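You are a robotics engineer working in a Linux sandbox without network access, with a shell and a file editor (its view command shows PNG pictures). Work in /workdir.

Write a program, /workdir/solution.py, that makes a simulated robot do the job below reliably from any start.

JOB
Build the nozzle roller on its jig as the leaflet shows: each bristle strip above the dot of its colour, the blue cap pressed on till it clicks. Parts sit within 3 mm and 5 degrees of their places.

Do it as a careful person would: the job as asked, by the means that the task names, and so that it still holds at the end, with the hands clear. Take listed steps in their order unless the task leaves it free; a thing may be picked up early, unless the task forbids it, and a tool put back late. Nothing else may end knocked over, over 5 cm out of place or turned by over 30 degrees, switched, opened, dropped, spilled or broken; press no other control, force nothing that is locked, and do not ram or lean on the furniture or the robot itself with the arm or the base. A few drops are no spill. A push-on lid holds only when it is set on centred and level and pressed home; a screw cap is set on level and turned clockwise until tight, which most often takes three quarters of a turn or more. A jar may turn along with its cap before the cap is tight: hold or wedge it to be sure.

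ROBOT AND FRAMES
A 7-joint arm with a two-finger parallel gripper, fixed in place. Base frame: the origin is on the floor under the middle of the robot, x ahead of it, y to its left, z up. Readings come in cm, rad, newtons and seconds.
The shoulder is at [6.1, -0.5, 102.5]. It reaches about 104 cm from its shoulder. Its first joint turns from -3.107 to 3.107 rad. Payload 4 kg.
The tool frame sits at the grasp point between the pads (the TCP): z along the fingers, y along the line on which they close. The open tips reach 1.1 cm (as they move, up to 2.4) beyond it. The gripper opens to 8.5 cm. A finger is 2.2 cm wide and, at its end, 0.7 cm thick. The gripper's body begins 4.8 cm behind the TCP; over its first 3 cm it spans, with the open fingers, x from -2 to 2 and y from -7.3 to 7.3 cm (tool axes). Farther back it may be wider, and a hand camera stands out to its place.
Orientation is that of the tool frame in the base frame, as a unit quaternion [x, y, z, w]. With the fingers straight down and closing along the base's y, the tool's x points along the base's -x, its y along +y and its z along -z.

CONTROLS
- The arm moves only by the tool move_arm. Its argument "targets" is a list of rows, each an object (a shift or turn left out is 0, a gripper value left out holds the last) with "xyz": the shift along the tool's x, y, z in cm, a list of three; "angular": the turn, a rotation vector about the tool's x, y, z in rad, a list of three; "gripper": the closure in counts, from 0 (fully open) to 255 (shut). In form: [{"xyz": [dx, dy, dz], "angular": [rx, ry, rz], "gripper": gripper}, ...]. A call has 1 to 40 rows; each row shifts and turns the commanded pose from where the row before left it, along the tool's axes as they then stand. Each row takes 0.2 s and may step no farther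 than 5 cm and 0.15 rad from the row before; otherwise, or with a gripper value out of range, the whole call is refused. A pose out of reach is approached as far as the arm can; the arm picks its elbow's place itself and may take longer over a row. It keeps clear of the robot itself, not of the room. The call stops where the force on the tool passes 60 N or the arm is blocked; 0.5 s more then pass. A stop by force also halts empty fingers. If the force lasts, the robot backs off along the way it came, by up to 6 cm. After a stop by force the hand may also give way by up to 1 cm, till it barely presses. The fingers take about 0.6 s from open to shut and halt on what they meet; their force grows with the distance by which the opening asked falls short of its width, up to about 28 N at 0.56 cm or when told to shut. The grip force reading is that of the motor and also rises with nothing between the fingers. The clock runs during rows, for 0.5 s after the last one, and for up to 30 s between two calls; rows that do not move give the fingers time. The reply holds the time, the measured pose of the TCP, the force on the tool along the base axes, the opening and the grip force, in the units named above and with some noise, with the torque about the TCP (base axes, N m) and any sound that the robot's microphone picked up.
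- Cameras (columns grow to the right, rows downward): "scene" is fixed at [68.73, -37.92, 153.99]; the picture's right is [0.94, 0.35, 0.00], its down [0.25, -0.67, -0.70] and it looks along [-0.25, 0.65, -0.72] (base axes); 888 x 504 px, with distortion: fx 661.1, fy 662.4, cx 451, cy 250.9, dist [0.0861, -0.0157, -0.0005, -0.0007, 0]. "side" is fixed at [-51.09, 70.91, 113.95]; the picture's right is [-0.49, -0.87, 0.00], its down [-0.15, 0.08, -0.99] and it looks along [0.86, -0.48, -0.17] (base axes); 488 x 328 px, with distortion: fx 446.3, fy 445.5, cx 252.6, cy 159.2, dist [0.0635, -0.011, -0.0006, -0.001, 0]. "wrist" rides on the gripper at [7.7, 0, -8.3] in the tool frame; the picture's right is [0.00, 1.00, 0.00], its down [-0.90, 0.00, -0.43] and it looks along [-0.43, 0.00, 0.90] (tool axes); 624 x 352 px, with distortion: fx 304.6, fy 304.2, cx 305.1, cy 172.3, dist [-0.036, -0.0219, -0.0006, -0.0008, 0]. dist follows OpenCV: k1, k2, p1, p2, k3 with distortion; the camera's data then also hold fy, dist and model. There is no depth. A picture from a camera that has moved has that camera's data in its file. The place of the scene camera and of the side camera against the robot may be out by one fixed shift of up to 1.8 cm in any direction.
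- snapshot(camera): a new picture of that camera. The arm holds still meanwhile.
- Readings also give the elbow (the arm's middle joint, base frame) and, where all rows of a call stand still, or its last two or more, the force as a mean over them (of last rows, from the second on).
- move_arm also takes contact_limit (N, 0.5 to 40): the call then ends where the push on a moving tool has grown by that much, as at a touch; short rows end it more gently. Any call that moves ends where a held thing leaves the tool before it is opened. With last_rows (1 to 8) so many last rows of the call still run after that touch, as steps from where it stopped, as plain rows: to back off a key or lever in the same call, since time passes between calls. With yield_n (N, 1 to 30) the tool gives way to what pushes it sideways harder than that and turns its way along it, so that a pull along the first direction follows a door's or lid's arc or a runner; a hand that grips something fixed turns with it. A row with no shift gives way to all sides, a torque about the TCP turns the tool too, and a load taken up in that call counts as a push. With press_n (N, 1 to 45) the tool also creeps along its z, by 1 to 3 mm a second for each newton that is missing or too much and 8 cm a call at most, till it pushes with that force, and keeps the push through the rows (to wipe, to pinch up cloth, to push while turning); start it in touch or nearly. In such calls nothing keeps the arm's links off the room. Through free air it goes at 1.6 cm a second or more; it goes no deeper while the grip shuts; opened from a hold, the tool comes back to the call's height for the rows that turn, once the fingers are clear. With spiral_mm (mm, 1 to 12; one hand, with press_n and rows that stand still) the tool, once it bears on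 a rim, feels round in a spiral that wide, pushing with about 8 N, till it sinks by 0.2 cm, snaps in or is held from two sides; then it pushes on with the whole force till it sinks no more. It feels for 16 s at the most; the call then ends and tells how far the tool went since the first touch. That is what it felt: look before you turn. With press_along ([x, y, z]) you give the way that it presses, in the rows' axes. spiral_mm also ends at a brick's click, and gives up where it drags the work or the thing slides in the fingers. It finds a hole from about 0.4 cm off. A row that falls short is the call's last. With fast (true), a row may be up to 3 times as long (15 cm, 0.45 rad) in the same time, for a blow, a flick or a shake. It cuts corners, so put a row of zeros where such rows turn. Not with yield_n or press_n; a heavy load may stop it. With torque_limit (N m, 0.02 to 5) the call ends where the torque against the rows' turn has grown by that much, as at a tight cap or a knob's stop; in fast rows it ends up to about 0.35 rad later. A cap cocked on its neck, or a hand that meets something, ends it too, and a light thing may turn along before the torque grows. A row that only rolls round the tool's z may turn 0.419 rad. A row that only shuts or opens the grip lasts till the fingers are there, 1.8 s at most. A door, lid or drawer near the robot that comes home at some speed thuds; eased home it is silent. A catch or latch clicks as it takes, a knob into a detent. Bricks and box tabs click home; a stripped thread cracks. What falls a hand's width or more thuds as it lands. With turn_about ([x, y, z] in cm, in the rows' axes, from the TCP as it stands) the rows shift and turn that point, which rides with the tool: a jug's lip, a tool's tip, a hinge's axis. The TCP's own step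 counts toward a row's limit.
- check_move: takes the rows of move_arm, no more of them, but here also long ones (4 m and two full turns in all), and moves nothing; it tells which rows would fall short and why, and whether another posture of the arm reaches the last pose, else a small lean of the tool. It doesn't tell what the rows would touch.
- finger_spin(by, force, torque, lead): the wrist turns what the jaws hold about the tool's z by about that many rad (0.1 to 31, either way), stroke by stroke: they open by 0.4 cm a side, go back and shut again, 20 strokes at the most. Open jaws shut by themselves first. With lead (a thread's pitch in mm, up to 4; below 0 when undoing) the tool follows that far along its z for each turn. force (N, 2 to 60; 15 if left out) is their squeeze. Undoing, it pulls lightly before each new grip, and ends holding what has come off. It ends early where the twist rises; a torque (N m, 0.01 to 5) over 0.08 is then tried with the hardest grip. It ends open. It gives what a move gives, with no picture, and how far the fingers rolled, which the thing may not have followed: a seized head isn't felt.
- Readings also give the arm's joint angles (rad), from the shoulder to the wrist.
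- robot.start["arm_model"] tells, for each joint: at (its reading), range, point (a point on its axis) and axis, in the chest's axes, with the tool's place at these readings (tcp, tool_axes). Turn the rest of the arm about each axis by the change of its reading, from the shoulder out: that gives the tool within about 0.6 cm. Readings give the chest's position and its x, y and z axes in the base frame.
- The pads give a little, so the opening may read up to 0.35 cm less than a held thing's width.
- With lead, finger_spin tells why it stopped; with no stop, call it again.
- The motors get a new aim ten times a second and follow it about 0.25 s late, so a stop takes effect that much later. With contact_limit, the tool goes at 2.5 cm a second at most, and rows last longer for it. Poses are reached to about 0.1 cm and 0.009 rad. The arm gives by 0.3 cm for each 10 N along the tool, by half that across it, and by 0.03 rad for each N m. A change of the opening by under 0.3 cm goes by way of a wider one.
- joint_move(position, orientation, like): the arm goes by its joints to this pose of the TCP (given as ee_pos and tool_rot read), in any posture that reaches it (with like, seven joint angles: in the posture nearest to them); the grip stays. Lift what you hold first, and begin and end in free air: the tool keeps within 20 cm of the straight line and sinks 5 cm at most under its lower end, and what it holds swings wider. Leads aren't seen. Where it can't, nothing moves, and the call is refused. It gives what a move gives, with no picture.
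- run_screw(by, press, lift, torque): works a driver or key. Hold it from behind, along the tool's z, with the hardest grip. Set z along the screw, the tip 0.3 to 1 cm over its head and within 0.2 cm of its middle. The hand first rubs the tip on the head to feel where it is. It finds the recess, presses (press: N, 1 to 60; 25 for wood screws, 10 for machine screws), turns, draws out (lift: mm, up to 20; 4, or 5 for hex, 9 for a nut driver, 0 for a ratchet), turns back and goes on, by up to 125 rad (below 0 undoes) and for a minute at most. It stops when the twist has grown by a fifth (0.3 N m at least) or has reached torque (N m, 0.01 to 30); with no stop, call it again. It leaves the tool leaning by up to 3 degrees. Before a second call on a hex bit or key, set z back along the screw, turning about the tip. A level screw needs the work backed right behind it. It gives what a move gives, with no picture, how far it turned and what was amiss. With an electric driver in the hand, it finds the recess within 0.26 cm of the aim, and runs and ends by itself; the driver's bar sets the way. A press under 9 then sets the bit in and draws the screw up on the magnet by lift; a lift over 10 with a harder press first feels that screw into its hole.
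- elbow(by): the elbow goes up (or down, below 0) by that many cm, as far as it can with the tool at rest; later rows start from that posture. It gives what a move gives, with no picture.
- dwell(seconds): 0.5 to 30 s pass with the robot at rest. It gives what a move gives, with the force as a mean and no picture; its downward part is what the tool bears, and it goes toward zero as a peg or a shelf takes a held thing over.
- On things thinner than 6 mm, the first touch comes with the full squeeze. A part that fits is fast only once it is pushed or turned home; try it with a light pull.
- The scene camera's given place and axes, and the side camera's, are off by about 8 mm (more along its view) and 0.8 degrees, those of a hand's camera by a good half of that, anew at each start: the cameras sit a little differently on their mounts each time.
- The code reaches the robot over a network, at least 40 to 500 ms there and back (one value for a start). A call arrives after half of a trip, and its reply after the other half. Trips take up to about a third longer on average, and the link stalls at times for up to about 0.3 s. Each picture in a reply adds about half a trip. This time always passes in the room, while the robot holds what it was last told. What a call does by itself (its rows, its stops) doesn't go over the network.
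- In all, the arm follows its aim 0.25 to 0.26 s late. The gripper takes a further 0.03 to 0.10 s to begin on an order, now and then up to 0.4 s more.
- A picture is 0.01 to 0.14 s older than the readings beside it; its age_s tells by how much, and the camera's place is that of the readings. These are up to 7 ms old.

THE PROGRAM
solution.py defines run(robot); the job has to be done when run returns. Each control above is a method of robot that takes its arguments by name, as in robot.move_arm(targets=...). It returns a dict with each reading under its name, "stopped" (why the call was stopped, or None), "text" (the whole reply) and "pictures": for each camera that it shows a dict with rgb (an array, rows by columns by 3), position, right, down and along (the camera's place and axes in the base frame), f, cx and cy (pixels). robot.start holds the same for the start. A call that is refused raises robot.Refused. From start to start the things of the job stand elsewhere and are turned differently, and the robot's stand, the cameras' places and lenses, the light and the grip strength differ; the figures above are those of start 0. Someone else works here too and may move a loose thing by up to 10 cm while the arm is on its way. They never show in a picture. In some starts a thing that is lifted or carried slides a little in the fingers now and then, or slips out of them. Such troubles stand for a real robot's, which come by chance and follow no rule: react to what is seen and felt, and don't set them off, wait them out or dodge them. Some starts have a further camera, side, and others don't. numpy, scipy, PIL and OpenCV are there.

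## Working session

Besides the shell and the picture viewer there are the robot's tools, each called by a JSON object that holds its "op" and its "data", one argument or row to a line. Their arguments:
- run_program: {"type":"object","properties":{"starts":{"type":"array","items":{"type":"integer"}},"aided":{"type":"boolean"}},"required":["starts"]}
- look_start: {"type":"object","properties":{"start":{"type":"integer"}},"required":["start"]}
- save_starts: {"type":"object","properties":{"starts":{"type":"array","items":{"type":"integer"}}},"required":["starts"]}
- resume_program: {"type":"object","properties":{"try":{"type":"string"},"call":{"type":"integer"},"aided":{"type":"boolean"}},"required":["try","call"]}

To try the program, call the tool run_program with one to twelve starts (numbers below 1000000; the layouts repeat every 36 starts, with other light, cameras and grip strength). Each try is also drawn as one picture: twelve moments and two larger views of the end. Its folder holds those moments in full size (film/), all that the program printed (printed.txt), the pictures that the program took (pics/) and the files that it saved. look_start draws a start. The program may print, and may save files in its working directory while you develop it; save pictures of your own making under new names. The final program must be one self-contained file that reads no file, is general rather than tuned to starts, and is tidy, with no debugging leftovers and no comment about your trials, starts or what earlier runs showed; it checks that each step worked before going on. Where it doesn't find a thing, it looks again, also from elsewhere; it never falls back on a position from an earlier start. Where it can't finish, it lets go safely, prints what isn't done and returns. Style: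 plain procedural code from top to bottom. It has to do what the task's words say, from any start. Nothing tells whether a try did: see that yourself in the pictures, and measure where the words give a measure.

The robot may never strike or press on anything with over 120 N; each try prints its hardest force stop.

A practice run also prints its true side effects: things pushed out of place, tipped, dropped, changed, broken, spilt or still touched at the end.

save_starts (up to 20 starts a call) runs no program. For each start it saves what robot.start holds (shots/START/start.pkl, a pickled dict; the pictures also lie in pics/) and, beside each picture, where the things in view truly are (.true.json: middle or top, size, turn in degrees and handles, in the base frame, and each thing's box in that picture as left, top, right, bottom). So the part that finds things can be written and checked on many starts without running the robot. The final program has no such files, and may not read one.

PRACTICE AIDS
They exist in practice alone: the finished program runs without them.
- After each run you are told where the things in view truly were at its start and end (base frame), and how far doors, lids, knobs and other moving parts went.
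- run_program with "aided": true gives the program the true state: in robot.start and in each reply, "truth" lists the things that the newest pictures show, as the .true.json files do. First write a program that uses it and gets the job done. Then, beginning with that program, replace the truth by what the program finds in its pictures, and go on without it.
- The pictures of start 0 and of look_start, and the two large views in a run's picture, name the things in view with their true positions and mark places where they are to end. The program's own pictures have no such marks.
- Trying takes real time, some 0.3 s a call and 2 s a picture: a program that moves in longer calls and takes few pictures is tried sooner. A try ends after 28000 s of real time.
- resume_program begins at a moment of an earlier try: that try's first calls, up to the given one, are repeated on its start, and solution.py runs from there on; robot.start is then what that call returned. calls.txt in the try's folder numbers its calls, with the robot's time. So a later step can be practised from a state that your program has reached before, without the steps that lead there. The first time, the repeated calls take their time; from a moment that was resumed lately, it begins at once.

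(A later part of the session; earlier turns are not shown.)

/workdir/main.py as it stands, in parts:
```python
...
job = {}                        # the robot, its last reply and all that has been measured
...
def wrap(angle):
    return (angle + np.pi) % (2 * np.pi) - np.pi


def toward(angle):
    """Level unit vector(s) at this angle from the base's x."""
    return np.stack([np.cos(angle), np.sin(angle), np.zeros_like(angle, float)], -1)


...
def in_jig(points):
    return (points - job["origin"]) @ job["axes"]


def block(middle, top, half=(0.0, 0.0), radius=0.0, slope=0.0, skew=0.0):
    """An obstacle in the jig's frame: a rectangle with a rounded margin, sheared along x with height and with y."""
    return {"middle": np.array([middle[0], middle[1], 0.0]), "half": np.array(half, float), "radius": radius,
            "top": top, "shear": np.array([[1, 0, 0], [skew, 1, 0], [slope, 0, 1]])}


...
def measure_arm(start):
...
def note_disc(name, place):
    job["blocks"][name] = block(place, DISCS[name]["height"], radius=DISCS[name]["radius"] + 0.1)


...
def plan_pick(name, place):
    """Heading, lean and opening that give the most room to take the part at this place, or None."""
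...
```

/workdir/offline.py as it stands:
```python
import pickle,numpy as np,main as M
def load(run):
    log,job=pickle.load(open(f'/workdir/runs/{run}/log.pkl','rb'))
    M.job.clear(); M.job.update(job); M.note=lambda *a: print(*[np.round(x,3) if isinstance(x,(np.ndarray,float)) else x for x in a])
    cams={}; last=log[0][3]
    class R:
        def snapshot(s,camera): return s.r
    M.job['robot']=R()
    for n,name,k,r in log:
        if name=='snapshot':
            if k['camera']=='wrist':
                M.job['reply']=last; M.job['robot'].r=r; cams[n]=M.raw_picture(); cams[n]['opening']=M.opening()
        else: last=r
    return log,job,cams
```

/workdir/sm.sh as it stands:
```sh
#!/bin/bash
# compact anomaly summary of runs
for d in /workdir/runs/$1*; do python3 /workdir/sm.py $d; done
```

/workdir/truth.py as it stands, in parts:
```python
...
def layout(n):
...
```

{"op": "run_program", "data": {
  "starts": [2,8,10,13,18,24]
}}

```text
start 2: the program ran to its end; ended at 593 s after 269 calls; force stops 0; side effects: none; picture: runs/026_start2/film.png
truly, at the start (base frame, cm): yellow bristle strip middle [46.0, -12.5, 78.5], turned -90.0 degrees; green bristle strip middle [56.0, -12.5, 78.5], turned -90.0 degrees; yellow bristle strip middle [61.0, -12.5, 78.5], turned -90.0 degrees; green bristle strip middle [51.0, -12.5, 78.5], turned -90.0 degrees; red thread guard middle [46.6, -41.0, 72.4], turned 92.0 degrees; white toothed pulley middle [47.3, -25.1, 72.6], turned 67.0 degrees; sealed bearing middle [54.7, -6.9, 72.4], turned -153.0 degrees; blue bearing cap middle [41.5, -27.5, 72.9], turned -40.0 degrees
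truly, at the end (base frame, cm): yellow bristle strip middle [58.0, -23.9, 80.2], turned 90.0 degrees; green bristle strip middle [55.9, -26.1, 80.2], turned 180.0 degrees; yellow bristle strip middle [58.0, -28.1, 80.2], turned -90.0 degrees; green bristle strip middle [60.1, -26.0, 80.2], turned 0.0 degrees; red thread guard middle [58.0, -26.0, 86.6], turned 24.0 degrees; white toothed pulley middle [58.0, -26.0, 87.7], turned 77.0 degrees; sealed bearing middle [58.0, -26.0, 88.7], turned 177.0 degrees; blue bearing cap middle [58.0, -26.0, 89.4], turned -28.0 degrees; leaflet middle [72.4, -15.3, 86.8], turned -91.0 degrees; red scrap tray middle [50.8, 3.0, 73.2], turned -90.0 degrees; electric cross screwdriver middle [67.9, 14.0, 87.9], turned -90.0 degrees
truly, parts that move: way bar (green end pushed in: it drives in; red: o slides from -5 (shut) to 5 (open) mm: -5 at the start, -5 to -5 on the way, -5 at the end; electric cross screwdriver shaft turns from 0 (shut) to 360 (open) degrees: 0 at the start, 0 to 0 on the way, 0 at the end
The roller is built.

start 8: the program ran to its end; ended at 561 s after 259 calls; force stops 0; side effects: none; picture: runs/026_start8/film.png
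truly, at the start (base frame, cm): yellow bristle strip middle [44.9, 20.2, 78.5], turned -45.0 degrees; green bristle strip middle [52.0, 27.2, 78.5], turned -45.0 degrees; yellow bristle strip middle [55.5, 30.8, 78.5], turned -45.0 degrees; green bristle strip middle [48.4, 23.7, 78.5], turned -45.0 degrees; red thread guard middle [79.7, 12.8, 72.4], turned -48.0 degrees; white toothed pulley middle [47.9, 7.0, 72.6], turned -173.0 degrees; sealed bearing middle [49.4, 15.0, 72.4], turned 107.0 degrees; blue bearing cap middle [72.0, 11.8, 72.9], turned 71.0 degrees
truly, at the end (base frame, cm): yellow bristle strip middle [61.4, 20.6, 80.2], turned 135.0 degrees; green bristle strip middle [61.5, 17.6, 80.1], turned -134.0 degrees; yellow bristle strip middle [64.4, 17.6, 80.2], turned -45.0 degrees; green bristle strip middle [64.4, 20.6, 80.2], turned 44.0 degrees; red thread guard middle [62.9, 19.1, 86.6], turned -49.0 degrees; white toothed pulley middle [63.0, 19.1, 87.7], turned -178.0 degrees; sealed bearing middle [62.9, 19.1, 88.7], turned 65.0 degrees; blue bearing cap middle [62.9, 19.1, 89.4], turned 72.0 degrees; leaflet middle [77.1, 33.7, 86.8], turned -45.0 degrees; red scrap tray middle [37.3, 34.5, 73.2], turned -45.0 degrees; electric cross screwdriver middle [41.6, 54.4, 87.9], turned -45.0 degrees
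truly, parts that move: way bar (green end pushed in: it drives in; red: o slides from -5 (shut) to 5 (open) mm: -5 at the start, -5 to -5 on the way, -5 at the end; electric cross screwdriver shaft turns from 0 (shut) to 360 (open) degrees: 0 at the start, 0 to 0 on the way, 0 at the end
The roller is built.

start 10: the program ran to its end; ended at 1955 s after 636 calls; force stops 0; side effects: none; picture: runs/026_start10/film.png
truly, at the start (base frame, cm): yellow bristle strip middle [44.9, 34.3, 78.5], turned -45.0 degrees; green bristle strip middle [52.0, 41.4, 78.5], turned -45.0 degrees; yellow bristle strip middle [55.5, 44.9, 78.5], turned -45.0 degrees; green bristle strip middle [48.4, 37.8, 78.5], turned -45.0 degrees; red thread guard middle [49.4, 21.5, 72.4], turned 138.0 degrees; white toothed pulley middle [36.4, 33.2, 72.6], turned 141.0 degrees; sealed bearing middle [63.6, 22.7, 72.4], turned 84.0 degrees; blue bearing cap middle [59.2, 17.0, 72.9], turned -80.0 degrees
truly, at the end (base frame, cm): yellow bristle strip middle [61.4, 34.7, 80.2], turned 141.0 degrees; green bristle strip middle [52.0, 41.4, 78.5], turned -45.0 degrees; yellow bristle strip middle [64.4, 31.8, 80.2], turned -45.0 degrees; green bristle strip middle [61.4, 47.3, 72.3], turned -137.0 degrees; red thread guard middle [49.4, 21.5, 72.4], turned 138.0 degrees; white toothed pulley middle [36.4, 33.2, 72.6], turned 141.0 degrees; sealed bearing middle [63.6, 22.7, 72.4], turned 84.0 degrees; blue bearing cap middle [59.2, 17.0, 72.9], turned -80.0 degrees; leaflet middle [68.8, 50.7, 86.8], turned -42.0 degrees; electric cross screwdriver middle [41.6, 68.5, 87.9], turned -45.0 degrees; way bar (green end pushed in: it drives in; red: o middle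 [42.0, 68.9, 82.8], slid to -0.5 (shut -0.5, open 0.5); red scrap tray middle [37.3, 48.7, 73.2], turned -45.0 degrees; electric cross screwdriver shaft middle [41.6, 68.5, 77.5], turned to 0.0 degrees (shut 0.0, open 360.0)
truly, parts that move: way bar (green end pushed in: it drives in; red: o slides from -5 (shut) to 5 (open) mm: -5 at the start, -5 to -5 on the way, -5 at the end; electric cross screwdriver shaft turns from 0 (shut) to 360 (open) degrees: 0 at the start, 0 to 0 on the way, 0 at the end
Stopped: a green strip could not be fitted.
Not done: green strip, green strip, guard, pulley, bearing, cap

start 13: the program ran to its end; ended at 511 s after 268 calls; force stops 0; side effects: none; picture: runs/026_start13/film.png
truly, at the start (base frame, cm): yellow bristle strip middle [41.4, 30.8, 78.5], turned -45.0 degrees; green bristle strip middle [48.4, 37.8, 78.5], turned -45.0 degrees; yellow bristle strip middle [52.0, 41.4, 78.5], turned -45.0 degrees; green bristle strip middle [44.9, 34.3, 78.5], turned -45.0 degrees; red thread guard middle [67.8, 19.1, 72.4], turned 130.0 degrees; white toothed pulley middle [47.6, 28.1, 72.6], turned 107.0 degrees; sealed bearing middle [44.3, 16.5, 72.4], turned -100.0 degrees; blue bearing cap middle [71.7, 23.3, 72.9], turned -68.0 degrees; electric cross screwdriver middle [38.1, 65.0, 87.9], turned -45.0 degrees
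truly, at the end (base frame, cm): yellow bristle strip middle [57.9, 31.2, 80.2], turned 136.0 degrees; green bristle strip middle [57.9, 28.2, 80.2], turned -135.0 degrees; yellow bristle strip middle [60.9, 28.2, 80.2], turned -46.0 degrees; green bristle strip middle [60.9, 31.2, 80.2], turned 45.0 degrees; red thread guard middle [59.4, 29.7, 86.6], turned 129.0 degrees; white toothed pulley middle [59.4, 29.7, 87.7], turned 93.0 degrees; sealed bearing middle [59.4, 29.7, 88.7], turned -113.0 degrees; blue bearing cap middle [59.4, 29.7, 89.4], turned -66.0 degrees; leaflet middle [71.2, 42.3, 86.8], turned -49.0 degrees; red scrap tray middle [33.8, 45.1, 73.2], turned -45.0 degrees; electric cross screwdriver middle [38.1, 65.0, 87.9], turned -45.0 degrees
truly, parts that move: way bar (green end pushed in: it drives in; red: o slides from -5 (shut) to 5 (open) mm: -5 at the start, -5 to -5 on the way, -5 at the end; electric cross screwdriver shaft turns from 0 (shut) to 360 (open) degrees: 0 at the start, 0 to 0 on the way, 0 at the end
The roller is built.

start 18: the program ran to its end; ended at 942 s after 373 calls; force stops 0; side effects: none; picture: runs/026_start18/film.png
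truly, at the start (base frame, cm): yellow bristle strip middle [48.4, 16.6, 78.5], turned -45.0 degrees; green bristle strip middle [55.5, 23.7, 78.5], turned -45.0 degrees; yellow bristle strip middle [59.0, 27.2, 78.5], turned -45.0 degrees; green bristle strip middle [52.0, 20.2, 78.5], turned -45.0 degrees; red thread guard middle [79.1, 8.8, 72.4], turned 121.0 degrees; white toothed pulley middle [69.9, 22.0, 72.6], turned 102.0 degrees; sealed bearing middle [55.2, 4.6, 72.4], turned -135.0 degrees; blue bearing cap middle [71.8, 2.2, 72.9], turned -19.0 degrees; electric cross screwdriver middle [45.2, 50.9, 87.9], turned -45.0 degrees; red belt middle [26.1, 35.3, 74.1], turned -45.0 degrees; cross head screw middle [28.1, 48.7, 78.1], turned -45.0 degrees; red scrap tray middle [40.9, 31.0, 73.2], turned -45.0 degrees; way bar (green end pushed in: it drives in; red: o middle [45.5, 51.2, 82.8], slid to -0.5 (shut -0.5, open 0.5); cross head screw middle [30.5, 53.1, 78.1], turned -45.0 degrees; grey sole plate middle [21.1, 54.6, 78.6], turned -45.0 degrees; purple roller middle [10.6, 46.2, 74.3], turned -45.0 degrees
truly, at the end (base frame, cm): yellow bristle strip middle [65.0, 17.0, 80.2], turned 134.0 degrees; green bristle strip middle [64.9, 14.1, 80.2], turned -136.0 degrees; yellow bristle strip middle [67.9, 14.1, 80.2], turned -45.0 degrees; green bristle strip middle [67.9, 17.1, 80.2], turned 46.0 degrees; red thread guard middle [66.5, 15.6, 86.6], turned 140.0 degrees; white toothed pulley middle [69.9, 22.0, 72.6], turned 102.0 degrees; sealed bearing middle [55.2, 4.6, 72.4], turned -135.0 degrees; blue bearing cap middle [71.8, 2.2, 72.9], turned -19.0 degrees; electric cross screwdriver middle [45.2, 50.9, 87.9], turned -45.0 degrees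; red scrap tray middle [40.9, 31.0, 73.2], turned -45.0 degrees; way bar (green end pushed in: it drives in; red: o middle [45.5, 51.2, 82.8], slid to -0.5 (shut -0.5, open 0.5); red belt middle [26.1, 35.3, 74.1], turned -45.0 degrees; electric cross screwdriver shaft middle [45.1, 50.8, 77.5], turned to 0.0 degrees (shut 0.0, open 360.0); cross head screw middle [28.1, 48.7, 78.1], turned -45.0 degrees; cross head screw middle [30.5, 53.1, 78.1], turned -45.0 degrees; grey sole plate middle [21.1, 54.6, 78.6], turned -45.0 degrees
truly, parts that move: way bar (green end pushed in: it drives in; red: o slides from -5 (shut) to 5 (open) mm: -5 at the start, -5 to -5 on the way, -5 at the end; electric cross screwdriver shaft turns from 0 (shut) to 360 (open) degrees: 0 at the start, 0 to 0 on the way, 0 at the end
Stopped: the pulley could not be fitted.
Not done: pulley, bearing, cap

start 24: the program ran to its end; ended at 709 s after 353 calls; force stops 0; side effects: none; picture: runs/026_start24/film.png
truly, at the start (base frame, cm): yellow bristle strip middle [52.0, 20.1, 78.5], turned -45.0 degrees; green bristle strip middle [59.1, 27.2, 78.5], turned -45.0 degrees; yellow bristle strip middle [62.6, 30.8, 78.5], turned -45.0 degrees; green bristle strip middle [55.5, 23.7, 78.5], turned -45.0 degrees; red thread guard middle [60.6, 10.2, 72.4], turned 30.0 degrees; white toothed pulley middle [64.4, 23.7, 72.6], turned -153.0 degrees; sealed bearing middle [68.6, 31.9, 72.4], turned -2.0 degrees; blue bearing cap middle [73.7, 9.3, 72.9], turned -43.0 degrees; electric cross screwdriver middle [48.7, 54.4, 87.9], turned -45.0 degrees; red belt middle [29.6, 38.8, 74.1], turned -45.0 degrees; cross head screw middle [31.6, 52.3, 78.1],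 turned -45.0 degrees; way bar (green end pushed in: it drives in; red: o middle [49.1, 54.7, 82.8], slid to -0.5 (shut -0.5, open 0.5); cross head screw middle [34.0, 56.6, 78.1], turned -45.0 degrees; red scrap tray middle [44.4, 34.5, 73.2], turned -45.0 degrees; grey sole plate middle [24.6, 58.1, 78.6], turned -45.0 degrees; purple roller middle [14.1, 49.8, 74.3], turned -45.0 degrees
truly, at the end (base frame, cm): yellow bristle strip middle [68.5, 20.6, 80.2], turned 134.0 degrees; green bristle strip middle [68.6, 17.6, 80.2], turned -134.0 degrees; yellow bristle strip middle [71.5, 17.7, 80.2], turned -45.0 degrees; green bristle strip middle [71.5, 20.6, 80.2], turned 45.0 degrees; red thread guard middle [70.0, 19.1, 86.6], turned 51.0 degrees; white toothed pulley middle [70.0, 19.1, 87.7], turned -156.0 degrees; sealed bearing middle [70.0, 19.1, 88.7], turned -100.0 degrees; blue bearing cap middle [70.0, 19.1, 89.4], turned -23.0 degrees; leaflet middle [82.0, 34.9, 86.8], turned -45.0 degrees; red scrap tray middle [44.4, 34.5, 73.2], turned -45.0 degrees; electric cross screwdriver middle [48.7, 54.4, 87.9], turned -45.0 degrees
truly, parts that move: way bar (green end pushed in: it drives in; red: o slides from -5 (shut) to 5 (open) mm: -5 at the start, -5 to -5 on the way, -5 at the end; electric cross screwdriver shaft turns from 0 (shut) to 360 (open) degrees: 0 at the start, 0 to 0 on the way, 0 at the end
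The roller is built.
```

```bash
cd /workdir; ./sm.sh 026; grep -c . runs/026_start10/notes.txt
```

```text
026_start10 1951s z [71.91, 71.99] felt [0.08, -0.0, -0.02]
  40 HEARD thud
  45 ! strip not in 0
  70 fallen 0.909 0.047 [4.915 4.336 1.501] [-0.978 0.037 0.206] -0.124
  70 rescue 6.622 2.3 1.3 False [1.15 2.369 7.945] [ 0.053 -0.288 -0.956]
  78 lay 4.345 [ -4.462 -16.463 2.851] [-0.183 -0.183 -0.966]
  83 ! strip not in 1
  108 fallen 0.928 0.04 [ -2.891 -14.805 0.332] [ 0.711 0.704 -0.003] -0.261
  108 rescue 4.155 2.3 1.3 True [ 1.15 2.156 11.62 ] [ 0.543 0.538 -0.645]
  124 slid -0.518 [-0.6, 0.3, 0.5] 2.34
  144 ! squared 0.42 [-1.9, -2.0, 1.0]
  183 strip fit 0 0.864 0.038 0.69 [-0.179 0.035 -2.44 ] [-0.001 -0.033 0. ]
  188 strip fit 0 0.85 0.029 0.828 [0.096 0.003 0.049] [-0.007 -0.061 -0. ]
  193 strip fit 0 0.913 0.015 0.966 [ 0.094 -0.014 -0.067] [-0.009 -0.073 -0. ]
  198 depth -0.161 [-0.11 -0.013 0.161] [ 0.566 -0.99 0.4 ]
  204 strip fit 0 0.745 0.132 0.638 [0.111 0.066 0.612] [ 0.038 -0.149 0.003]
  209 strip fit 0 0.837 0.124 0.828 [-0.173 0.045 -0.673] [ 0.041 0.146 -0.003]
  219 depth -0.014 [-2.782 0.868 0.014] [ 0. -0.141 0.9 ]
  230 depth -0.013 [-1.922 0.681 0.013] [ 0.212 0.495 -0.4 ]
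  241 depth -0.092 [-1.978 0.566 0.092] [-0.495 -0.212 -0.6 ]
  247 strip fit 0 0.849 0.045 0.914 [0.056 0.027 0.033] [ 0.025 0.001 -0. ]
  257 depth -0.076 [-0.756 0.184 0.076] [ 0.99 -0.283 0.8 ]
  263 strip fit 0 0.769 0.186 0.638 [0.114 0.027 0.043] [ 0.035 -0.064 0.001]
  268 strip fit 0 0.935 0.101 0.793 [-0.172 0.061 -0.016] [ 0.019 0.06 -0. ]
  273 strip fit 0 0.901 0.032 0.672 [ 0.148 -0.047 0.035] [-0.004 0.016 0. ]
  278 depth -0.088 [-1.021 0.266 0.088] [ 0.424 -0.566 0.1 ]
  284 strip fit 0 0.766 0.032 0.414 [-0.197 -0.131 -1.22 ] [ 0.007 0.283 -0.001]
  286 strip fit 0 0.463 0.042 0.241 [ 0.049 0.004 -0.019] [-0.016 -0.025 -0. ]
  287 HEARD thud
  292 ! strip not in 0
  317 fallen 0.92 0.032 [7.559 5.319 0.436] [ 0.097 0.995 -0.009] -0.172
026_start13 506s z [71.93, 71.97] felt [0.04, 0.02, 0.02, 0.0, 0.01, 0.05, 0.03, 0.01, 0.01]
  37 strip fit 0 0.934 0.005 0.845 [ 0.134 -0.016 -0.565] [-0.001 -0.013 -0.001]
  43 slid 5.142 [-1.3, 1.7, -1.8] 0.41
  86 strip fit 0 0.81 0.012 0.759 [-0.147 -0.069 -0.051] [ 0.004 -0.029 -0.001]
  93 depth 0.025 [ 0.025 -0.017 -0.025] [ 0.495 0.071 -0.2 ]
  101 depth -0.178 [0.039 0.004 0.178] [ 0.001 -0.424 0.5 ]
  112 depth 0.105 [ 0.039 -0.007 -0.105] [-0.99 -0.143 -0.2 ]
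  218 disc fit bearing 0.864 0.833 [ 0.21 -0.063 -0. ] [0. 0. 0.]
  218 disc fit bearing 0.163 0.146 [-0.081 0.417 0. ] [ 0. -0. -0.]
  226 disc fit bearing 0.959 0.479 [-0.026 0.06 0.005] [ 0. -0.005 0. ]
  231 depth 0.215 [ 0.022 0.01 -0.215] [ 0.65 -0.278 0.4 ]
  232 spiral [ 0.025 -0.014 -1.713]
  258 depth 0.876 [-0.037 0.047 -0.876] [ 0.3 -0.4 3.3]
026_start18 942s z [72.07, 72.0] felt [-0.08, -0.02, -0.04, -0.01, -0.02, -0.01]
  44 STOP stopped in row 8: the held thing left the tool [ 0.1 3.4 21.9]
  44 slid 8.358 [0.5, -0.2, -0.7] 0.
  89 depth -0.029 [ 0.022 -0.183 0.029] [ 0.213 -0.778 0.7 ]
  97 depth -0.039 [-0.138 -0.039 0.039] [0.211 1.061 1.2 ]
  124 STOP stopped in row 1: the held thing left the tool [-2.1 12.4 17.1]
  131 ! strip not in 0
  153 fallen 0.884 0.006 [-1.989 13.44 6.545] [ 0.007 -0.002 1. ] -0.002
  153 rescue 0. 0.42 1.3 True [ 1.7 -0. 12.912] [-0.007 0.002 -1. ]
  170 slid -0.362 [-3.1, -1.9, 0.9] 0.41
  190 ! squared 0.44 [0.1, -2.1, 0.0]
  217 plan pulley [7.015 2.099 0. ] (inf, None)
  229 plan pulley [7.032 2.086 0. ] (inf, None)
  247 plan pulley [7.029 2.101 0. ] (inf, None)
  273 discs 8 {'pulley': (0.34, [7.0, 2.1, 0.0]), 'bearing': (0.89, [-15.6, 0.3, 0.0]), 'cap': (1.0, 
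  273 plan pulley [7.026 2.101 0. ] (inf, None)
  298 discs 8 {'pulley': (0.24, [7.0, 2.1, 0.0]), 'bearing': (0.87, [-15.6, 0.2, 0.0]), 'cap': (1.0, 
  323 discs 8 {'pulley': (0.24, [7.0, 2.1, 0.0]), 'bearing': (0.89, [-15.7, 0.2, 0.0]), 'cap': (1.0, 
  348 discs 8 {'pulley': (0.24, [7.0, 2.1, 0.0]), 'bearing': (0.89, [-15.6, 0.2, 0.0]), 'cap': (1.0, 
  373 discs 8 {'pulley': (0.24, [7.0, 2.1, 0.0]), 'bearing': (0.9, [-15.6, 0.2, 0.0]), 'cap': (1.0, [
  373 ! stopped the pulley could not be fitted
026_start2 588s z [71.9, 72.0] felt [0.11, -0.02, -0.03, -0.05, -0.02, -0.0, 0.01, -0.01, -0.03]
  110 strip fit 0 0.826 0.018 0.879 [-0.162 0.052 -0.052] [ 0.001 -0.027 -0. ]
  147 STOP stopped in row 21: the held thing left the tool [-0.9 -2.1 21.3]
  147 HEARD thud
  155 ! disc lost guard
  246 disc fit cap 0.842 0.905 [-0.301 0.03 -0.002] [-0. -0. 0.]
  259 depth 0.879 [-0.012 -0.094 -0.879] [0.083 0.856 1. ]
026_start24 699s z [71.84, 71.99] felt [0.15, 0.01, -0.0, -0.01, -0.01, 0.03, 0.03, 0.01, -0.0]
  38 strip fit 0 0.957 0.018 0.81 [ 0.081 -0.047 -0.581] [-0.003 -0.022 -0. ]
  45 depth 0.227 [-0.077 -0.056 -0.227] [ 0.07 1.061 -0.4 ]
  97 strip fit 0 0.736 0.014 0.81 [-0.135 -0.066 -2.404] [ 0.005 -0.04 -0. ]
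  106 depth -0.388 [0.028 0.006 0.388] [ 0.495 -0.07 1.1 ]
  112 HEARD thud
  117 ! strip not in 0
  139 fallen 0.929 0.033 [9.746 8.943 0.754] [0.045 0.999 0. ] -0.398
  139 rescue 4.275 2.3 1.3 False [1.15 2.184 7.942] [ 0.296 0.005 -0.955]
  145 gripped fallen 0.89 [0.3, 0.2, 6.4] [ 0.135 -0.016 0.594] [0.237, 1.121, -0.347, 1.056, 0.284, 
  146 lay 0.55 [-12.458 -9.972 3.171] [-0.005 -0.017 -1. ]
  151 ! strip not in 1
  173 fallen 0.869 0.022 [-13.098 -12.084 1.247] [0.256 0.967 0.001] -0.999
  173 rescue 0.579 0.82 1.3 True [-1.248 0. 11.646] [-0.196 -0.74 -0.643]
  192 slid -0.409 [0.8, 0.3, 0.9] 0.85
  212 ! squared 0.42 [0.6, 0.4, 0.0]
  225 strip fit 0 0.706 0.028 0.586 [-0.063 0.051 -0.602] [-0.003 -0.027 -0. ]
  232 depth 0.263 [ 0.019 -0.089 -0.263] [ 0.142 -0.141 -0.6 ]
  341 depth 0.875 [-0.015 -0.009 -0.875] [-0.2 0.7 0.9]
026_start8 556s z [71.95, 71.98] felt [0.03, -0.02, -0.01, 0.0, 0.01, 0.03, 0.03, -0.0, 0.01]
  38 strip fit 0 0.898 0.012 0.948 [-0.132 -0.001 -2.518] [-0.012 -0.012 -0.001]
  46 STOP stopped in row 17: the held thing left the tool [-0.1 3.5 20.5]
  46 slid 4.505 [-0.1, -0.5, 0.3] 0.02
  144 gripped 4.19 [-0.3, 0.0, -0.1] [0.035 0.057 0.007]
  189 disc fit bearing 0.927 0.979 [ 0.425 -0.175 -0.001] [-0. 0. 0.]
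  194 gripped 0. [-0.3, 0.1, 0.4] [-0.014 0.016 0.079]
  211 disc fit bearing 0.92 1. [ 0.32 -0.499 -0. ] [-0. -0. -0.]
  211 disc fit bearing 0.923 1. [ 0.269 -0.043 -0. ] [-0. -0. 0.]
  249 depth 0.806 [-0.079 0.101 -0.806] [ 0.695 -0.497 1.6 ]
477
```

```bash
cd /workdir && grep -n '! \|fallen\|HEARD\|STOP\|rescue\|felt\|leaflet' runs/026_start10/notes.txt | sed 's/  */ /g' | cut -c1-150 | tail -62; grep leaflet runs/026_start18/notes.txt; ls runs/026_start10 runs/026_start10/film
```

```text
2:[26 52s] felt [0.022 0.041 0.084] [-1.2, -0.3, 0.5]
8:[27 54s] leaflet at 10.255 7.97 3.438
12:[40 90s] HEARD thud
13:[45 100s] ! strip not in 0
35:[70 165s] fallen 0.909 0.047 [4.915 4.336 1.501] [-0.978 0.037 0.206] -0.124
36:[70 165s] rescue 6.622 2.3 1.3 False [1.15 2.369 7.945] [ 0.053 -0.288 -0.956]
37:[77 202s] gripped fallen 2.41 [-0.3, -0.3, 0.5] [0.102 0.012 0.037] [0.991, 1.353, 0.979, 0.695, -0.705, 1.237, -2.808]
40:[83 247s] ! strip not in 1
62:[108 307s] fallen 0.928 0.04 [ -2.891 -14.805 0.332] [ 0.711 0.704 -0.003] -0.261
63:[108 307s] rescue 4.155 2.3 1.3 True [ 1.15 2.156 11.62 ] [ 0.543 0.538 -0.645]
64:[114 333s] gripped fallen 2.34 [-0.4, -0.4, 0.6] [ 0. -0.021 -0.014] [-0.307, 1.37, -0.49, 0.892, -0.426, 1.107, 1.958]
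68:[137 386s] felt [-0.015 0.063 -0.004] [-0.2, -0.3, 0.5]
69:[144 398s] ! squared 0.42 [-1.9, -2.0, 1.0]
76:[172 457s] felt [ 0.095 0.005 -0.024] [-0.9, 0.6, 0.8]
100:[287 694s] HEARD thud
101:[292 707s] ! strip not in 0
123:[317 772s] fallen 0.92 0.032 [7.559 5.319 0.436] [ 0.097 0.995 -0.009] -0.172
124:[317 772s] ! no plan inf
134:[317 772s] ! drag 21.681 [7.253 7.81 2.607] [-0. 1.2 0. ] [ 0.209 -0.209 -0.955]
135:[323 821s] ! strip not in 1
157:[348 885s] fallen 0.905 0.034 [7.706 6.034 0.397] [-0.099 -0.995 0.004] -0.128
158:[348 885s] ! no plan inf
167:[348 885s] ! drag 21.321 [7.206 6.535 2.586] [-0. 1.2 0. ] [ 0.209 -0.209 -0.955]
168:[354 934s] ! strip not in 2
190:[379 998s] fallen 0.922 0.029 [7.868 6.717 0.45 ] [ 0.1 0.995 -0.004] -0.187
191:[379 998s] ! no plan inf
199:[379 998s] ! drag 21.725 [7.367 7.217 2.639] [-0. 1.2 0. ] [ 0.209 -0.209 -0.955]
200:[385 1048s] ! strip not in 3
222:[410 1110s] fallen 0.927 0.039 [7.965 7.444 0.438] [-0.101 -0.995 0.003] -0.168
223:[410 1110s] ! no plan inf
231:[410 1110s] ! drag 22.082 [7.263 5.955 2.633] [-0. 1.2 0. ] [ 0.209 -0.209 -0.955]
232:[416 1160s] ! strip not in 4
254:[441 1223s] fallen 0.924 0.037 [8.183 8.284 0.443] [-0.099 -0.995 0.004] -0.172
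255:[441 1223s] ! no plan inf
264:[441 1223s] ! drag 22.258 [7.484 6.795 2.641] [-0.849 0.849 0. ] [ 0.209 -0.209 -0.955]
265:[447 1272s] ! strip not in 5
287:[472 1336s] fallen 0.925 0.035 [8.061 8.434 0.46 ] [-0.098 -0.995 0.007] -0.174
288:[472 1336s] ! no plan inf
297:[472 1336s] ! drag 22.027 [7.363 6.944 2.664] [-0. -1.2 0. ] [ 0.209 -0.209 -0.955]
298:[478 1385s] ! strip not in 6
320:[503 1449s] fallen 0.923 0.034 [8.192 7.714 0.437] [-0.099 -0.995 0.007] -0.176
321:[503 1449s] ! no plan inf
330:[503 1449s] ! drag 22.997 [7.494 6.224 2.639] [-0. 2.5 0. ] [ 0.209 -0.209 -0.955]
331:[509 1499s] ! strip not in 7
353:[534 1562s] fallen 0.92 0.039 [8.424 9.623 0.423] [-0.096 -0.995 0.008] -0.196
354:[534 1562s] ! no plan inf
366:[534 1562s] ! drag 22.44 [7.54 6.142 2.644] [-0. 1.2 0. ] [ 0.209 -0.209 -0.955]
367:[540 1610s] ! strip not in 8
389:[565 1673s] fallen 0.924 0.037 [ 8.508 10.505 0.439] [-0.088 -0.996 0.013] -0.2
390:[565 1673s] ! no plan inf
402:[565 1673s] ! drag 26.83 [ 8. 12.314 2.603] [-0. -1.2 0. ] [ 0.285 0.077 -0.955]
403:[572 1727s] ! strip not in 9
425:[597 1791s] fallen 0.926 0.034 [8.633 9.762 0.447] [-0.073 -0.997 0.012] -0.199
426:[597 1791s] ! no plan inf
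438:[597 1791s] ! drag 27.367 [ 8.094 11.573 2.611] [-0. 1.2 0. ] [ 0.285 0.077 -0.955]
439:[604 1845s] ! strip not in 10
461:[629 1906s] fallen 0.927 0.034 [ 8.752 10.325 0.466] [-0.054 -0.998 0.013] -0.206
462:[629 1906s] ! no plan inf
475:[629 1906s] ! drag 24.13 [7.852 6.514 2.709] [-0. 1.2 0. ] [ 0.285 -0.076 -0.955]
476:[635 1951s] ! strip not in 11
477:[635 1951s] ! stopped a green strip could not be fitted
[24 44s] leaflet at 14.143 0.323 0.573
runs/026_start10:
calls.txt
film
film.png
log.pkl
notes.txt
pics
printed.txt
solution.py

runs/026_start10/film:
00_0s.png
01_46s.png
02_108s.png
03_181s.png
04_291s.png
05_411s.png
06_633s.png
07_917s.png
08_1151s.png
09_1368s.png
10_1705s.png
11_1955s.png
```

View /workdir/runs/026_start10/film.png

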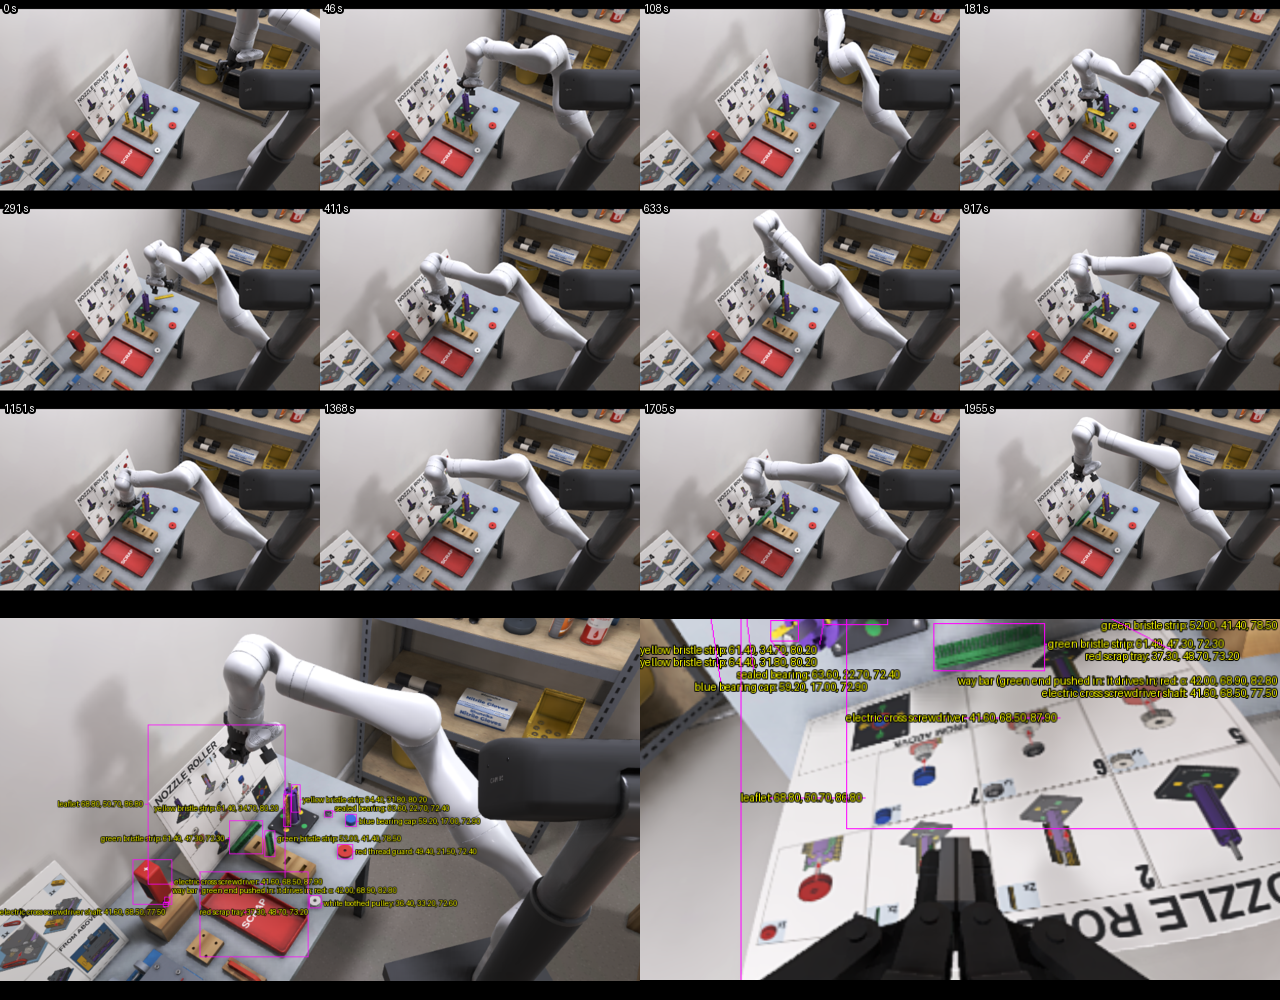

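```bash
cd /workdir && cat lay.py | head -30; cat truth.py | head -30; ls shots | wc -l; ls shots/0/pics; python3 - <<'E'
import json,glob
for f in sorted(glob.glob('/workdir/shots/18/pics/*.true.json')):
    d=json.load(open(f)); 
    L=d if isinstance(d,list) else d.get('things',d)
    print(f,[ (t['name'],t.get('centre')) for t in L][:14])
E
```

```text
import json,glob,pickle,numpy as np
for s in range(36):
    th={}
    for f in glob.glob(f'shots/{s}/pics/*.true.json'):
        for t in json.load(open(f))['things']:
            th[(t['name'],tuple(t['centre']))]=t
    d=pickle.load(open(f'shots/{s}/start.pkl','rb'))
    st=sorted([t for t in th.values() if 'strip' in t['name']],key=lambda t:np.hypot(*t['centre'][:2]))
    print(s,'side' in d['pictures'],''.join(t['name'][0] for t in st),st[0]['centre'],st[-1]['centre'][:2],[round(t['yaw']) for t in st],' '.join(t['name'].split()[0][:3]+str(t['centre'][:2]) for t in sorted(th.values(),key=lambda t:t['name']) if 'strip' not in t['name']))
print(set((t['name'],tuple(t['size'])) for t in th.values()))
import json,glob,numpy as np,pickle
def things(n):
    d={}
    for f in glob.glob(f'/workdir/shots/{n%36}/pics/*.true.json'):
        for t in json.load(open(f))['things']:
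            d[(t['name'],tuple(t['centre']))]=t
    return list(d.values())
def layout(n):
    T=things(n); S=[t for t in T if 'bristle' in t['name']]
    Y=[np.array(t['centre']) for t in S if 'yellow' in t['name']]
    ang=np.radians(S[0]['yaw']+90); R=np.array([[np.cos(ang),-np.sin(ang),0],[np.sin(ang),np.cos(ang),0],[0,0,1]])
    if len(S)<4: print('only',len(S),n)
    mid=np.mean([t['centre'] for t in S],0); o=mid-R@[-4.5,13.5,0]; o[2]=72
    parts={k:np.array(t['centre']) for t in T for k,w in(('guard','guard'),('pulley','toothed'),('bearing','sealed'),('cap','bearing cap')) if w in t['name']}
    L=[t for t in T if t['name']=='leaflet']
    return o,R,parts,(L[0] if L else None)
if __name__=='__main__':
    for n in range(36):
        o,R,p,L=layout(n)
        print(n,o[:2].round(1),round(np.degrees(np.arctan2(R[1,0],R[0,0]))),{k[0]:tuple(((v-o)@R)[:2].round().astype(int).tolist()) for k,v in p.items()},None if L is None else (((L['centre']-o)@R)[:2].round(1),round(L['yaw']+90-np.degrees(np.arctan2(R[1,0],R[0,0])))))
36
000_scene.json
000_scene.png
000_scene.true.json
000_side.json
000_side.png
000_side.true.json
000_wrist.json
000_wrist.png
000_wrist.true.json
/workdir/shots/18/pics/000_scene.true.json [('yellow bristle strip', [48.4, 16.6, 78.5]), ('green bristle strip', [55.5, 23.7, 78.5]), ('yellow bristle strip', [59.0, 27.2, 78.5]), ('green bristle strip', [52.0, 20.2, 78.5]), ('red thread guard', [79.1, 8.8, 72.4]), ('white toothed pulley', [69.9, 22.0, 72.6]), ('sealed bearing', [55.2, 4.6, 72.4]), ('blue bearing cap', [71.8, 2.2, 72.9]), ('electric cross screwdriver', [45.2, 50.9, 87.9]), ('red belt', [26.1, 35.3, 74.1]), ('cross head screw', [28.1, 48.7, 78.1]), ('red scrap tray', [40.9, 31.0, 73.2]), ('way bar (green end pushed in: it drives in; red: o',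 [45.5, 51.2, 82.8]), ('cross head screw', [30.5, 53.1, 78.1])]
/workdir/shots/18/pics/000_side.true.json [('yellow bristle strip', [48.4, 16.6, 78.5]), ('green bristle strip', [55.5, 23.7, 78.5]), ('yellow bristle strip', [59.0, 27.2, 78.5]), ('green bristle strip', [52.0, 20.2, 78.5]), ('red thread guard', [79.1, 8.8, 72.4]), ('white toothed pulley', [69.9, 22.0, 72.6]), ('sealed bearing', [55.2, 4.6, 72.4]), ('blue bearing cap', [71.8, 2.2, 72.9]), ('electric cross screwdriver', [45.2, 50.9, 87.9]), ('red belt', [26.1, 35.3, 74.1]), ('cross head screw', [28.1, 48.7, 78.1]), ('red scrap tray', [40.9, 31.0, 73.2]), ('way bar (green end pushed in: it drives in; red: o', [45.5, 51.2, 82.8]), ('cross head screw', [30.5, 53.1, 78.1])]
/workdir/shots/18/pics/000_wrist.true.json [('yellow bristle strip', [48.4, 16.6, 78.5]), ('green bristle strip', [55.5, 23.7, 78.5]), ('yellow bristle strip', [59.0, 27.2, 78.5]), ('green bristle strip', [52.0, 20.2, 78.5]), ('red thread guard', [79.1, 8.8, 72.4]), ('white toothed pulley', [69.9, 22.0, 72.6]), ('sealed bearing', [55.2, 4.6, 72.4]), ('blue bearing cap', [71.8, 2.2, 72.9]), ('electric cross screwdriver', [45.2, 50.9, 87.9]), ('red belt', [26.1, 35.3, 74.1]), ('cross head screw', [28.1, 48.7, 78.1]), ('red scrap tray', [40.9, 31.0, 73.2]), ('way bar (green end pushed in: it drives in; red: o', [45.5, 51.2, 82.8]), ('cross head screw', [30.5, 53.1, 78.1])]
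```

```bash
cd /workdir && cat > u47.py <<'E'
from offline import *
import truth as T, time
def setup(n):
    o,R,parts,L=T.layout(n)
    M.job.clear(); M.note=lambda *a:None
    st=pickle.load(open(f'shots/{n}/start.pkl','rb')); M.job.update(reply=st,origin=o,axes=R,dice=np.random.default_rng(0)); M.measure_arm(st)
    B={'core':M.block((0,0),14.2,radius=1.77),'plate':M.block((0,0),1.2,[5.5]*2),'shaft':M.block((0,0),18,radius=1.0),'rack':M.block((-4.5,13.5),3.6,(10.2,2.75)),
       'beyond':M.block((0,66),9,(60,30)),'tools':M.block((34,66),29.7,(30,30))}
    low,high=np.array([-20,23.5]),np.array([5.5,34.5])
    for index, side in enumerate(np.vstack([np.eye(2), -np.eye(2)])):
        B[f"tray wall {index}"] = M.block((low + high + side * (high - low)) / 2, 2.4,(1 - abs(side)) * (high - low) / 2, 0.45)
    if L is not None:
        x,y=((L['centre']-o)@R)[:2]; x-=4.4; sk=-np.radians(M.wrap(np.radians(L['yaw']+90)-np.arctan2(R[1,0],R[0,0]))*180/np.pi)
    else: x,y,sk=10,5,0
    B['leaflet']=M.block((x+6,y),29.7,(6,21.2),0,0.32,sk); B['wall']=M.block((x+43,y),150,(30,100))
    for k in range(4): B[f'strip {k}']=M.block(2.13*M.toward(k*np.pi/2),14.2,radius=1.15)
    M.job['blocks']=B
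    for k,v in parts.items(): M.note_disc(k,M.in_jig(v))
    return parts,(x,y,L is not None)
if __name__=='__main__':
  for n in range(36):
    parts,L=setup(n); out=[]
    for k in M.DISCS:
        if k not in parts: out.append(k[0]+'?'); continue
        got=[]; M.note=lambda *a:got.append(a[-1][0])
        M.plan_pick(k,parts[k]*[1,1,0]+72*M.UP); del M.job['blocks'][k]
        out.append(f"{k[0]}{M.in_jig(parts[k])[:2].round().astype(int).tolist()}:{got[0]:.1f}")
    print(n,np.round(L,1),' '.join(out))
E
time python3 u47.py
```

```text
0 [10  5  0] g[-18, 16]:0.1 p[10, 2]:inf b[9, 7]:3.7 c[-13, -11]:0.0
1 [10  5  0] g[-8, -11]:0.0 p[8, 19]:3.0 b[6, 8]:4.1 c[7, -11]:1.7
2 [10  5  0] g[-11, -15]:0.0 p[-11, 1]:0.0 b[-3, 19]:0.0 c[-16, -2]:0.0
3 [10  5  0] g[-6, -10]:0.0 p[-15, -14]:0.0 b[-13, 3]:0.0 c[-8, 6]:1.2
4 [10  5  0] g[-12, 0]:0.0 p[8, 4]:inf b[-14, -17]:0.0 c[-4, -12]:0.0
5 [10  5  0] g[-19, 16]:0.1 p[5, -11]:0.2 b[-17, -16]:0.0 c[-8, -12]:0.0
6 [10  5  0] g[-17, -2]:0.0 p[-18, 14]:0.1 b[9, -10]:3.9 c[-13, -9]:0.0
7 [10  5  0] g[-18, -4]:0.0 p[-18, 7]:0.0 b[8, 19]:3.3 c[-7, -4]:1.8
8 [10  5  0] g[7, -16]:1.2 p[-19, 2]:0.0 b[-12, 7]:0.0 c[1, -12]:0.0
9 [10  5  0] g[-9, -4]:0.0 p[-16, 4]:0.0 b[9, -4]:inf c[-4, -13]:0.0
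10 [10  5  0] g[-18, 1]:0.0 p[-19, 19]:0.0 b[-7, -8]:0.2 c[-14, -9]:0.0
11 [10  5  0] g[-16, -4]:0.0 p[8, 4]:inf b[4, -13]:0.0 c[10, 19]:inf
12 [10  5  0] g[-12, -11]:0.0 p[-12, -1]:0.0 b[-4, -13]:0.0 c[-11, 6]:0.0
13 [10  5  0] g[-2, -13]:0.1 p[-9, 7]:0.5 b[-20, 1]:0.0 c[4, -13]:0.1
14 [10  5  0] g[-10, -6]:0.1 p[-18, 8]:0.0 b[-18, -20]:0.0 c[-17, -13]:0.0
15 [10  5  0] g[-14, 2]:0.0 p[10, -7]:inf b[-18, -15]:0.0 c[5, -14]:0.9
16 [10  5  0] g[-3, -13]:0.0 p[-18, -16]:0.0 b[-20, 15]:0.0 c[-17, -2]:0.0
17 [10  5  0] g[-13, -10]:0.0 p[-6, -12]:0.0 b[-17, 18]:0.1 c[3, -11]:0.0
18 [10  5  0] g[4, -14]:0.8 p[7, 2]:inf b[-16, 0]:0.0 c[-6, -13]:0.0
19 [10  5  0] g[-11, -17]:0.0 p[-18, 0]:0.0 b[-18, 14]:0.1 c[-9, 7]:0.3
20 [10  5  0] g[6, -9]:2.1 p[8, 9]:3.6 b[-8, -9]:0.0 c[-15, 4]:0.0
21 [10  5  0] g[-17, 1]:0.0 p[-9, -2]:0.5 b[4, -10]:0.4 c[-1, -14]:0.0
22 [10  5  0] g[-20, 15]:0.0 p[-20, -13]:0.0 b[-15, -12]:0.0 c[-8, -10]:0.0
23 [10  5  0] g[-5, 19]:0.4 p[-6, -13]:0.0 b[-10, 5]:0.0 c[-15, -15]:0.0
24 [10  5  0] g[-13, 0]:0.0 p[-1, 7]:3.4 b[8, 10]:2.6 c[-4, -10]:0.1
25 [10  5  0] g[-17, -8]:0.0 p[-10, -3]:0.0 b[-13, 3]:0.0 c[-7, -9]:0.0
26 [12.7  0.2  1. ] g[-15, 6]:0.0 p[-3, -15]:0.0 b[-9, -7]:0.1 c[-18, -10]:0.0
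27 [10  5  0] g[8, 3]:inf p[-9, -21]:0.0 b[-11, -3]:0.0 c[-15, 4]:0.0
28 [10  5  0] g[-11, -17]:0.0 p[9, 9]:inf b[-2, 9]:3.1 c[-3, -19]:0.0
29 [10  5  0] g[-16, 2]:0.0 p[2, -16]:0.0 b[-5, -9]:0.0 c[-18, -14]:0.0
30 [10  5  0] g[-16, 2]:0.0 p[11, 9]:inf b[0, 21]:0.9 c[10, -2]:inf
31 [10  5  0] g[-14, -9]:0.0 p[-3, -10]:0.1 b[16, -19]:4.6 c[-19, -15]:0.0
32 [10  5  0] g[-6, -12]:0.0 p[-20, 6]:0.0 b[2, -14]:0.0 c[1, -9]:0.7
33 [10  5  0] g[4, -12]:0.2 p[9, -18]:3.0 b[-11, -7]:0.0 c[8, -5]:3.8
34 [10  5  0] g[-16, -19]:0.0 p[-1, -17]:0.0 b[0, -9]:0.5 c[-19, -3]:0.0
35 [10  5  0] g[10, -2]:inf p[-17, -4]:0.0 b[-11, 5]:0.0 c[4, -10]:0.7
real	4m6.199s
user	4m6.053s
sys	0m0.159s
```

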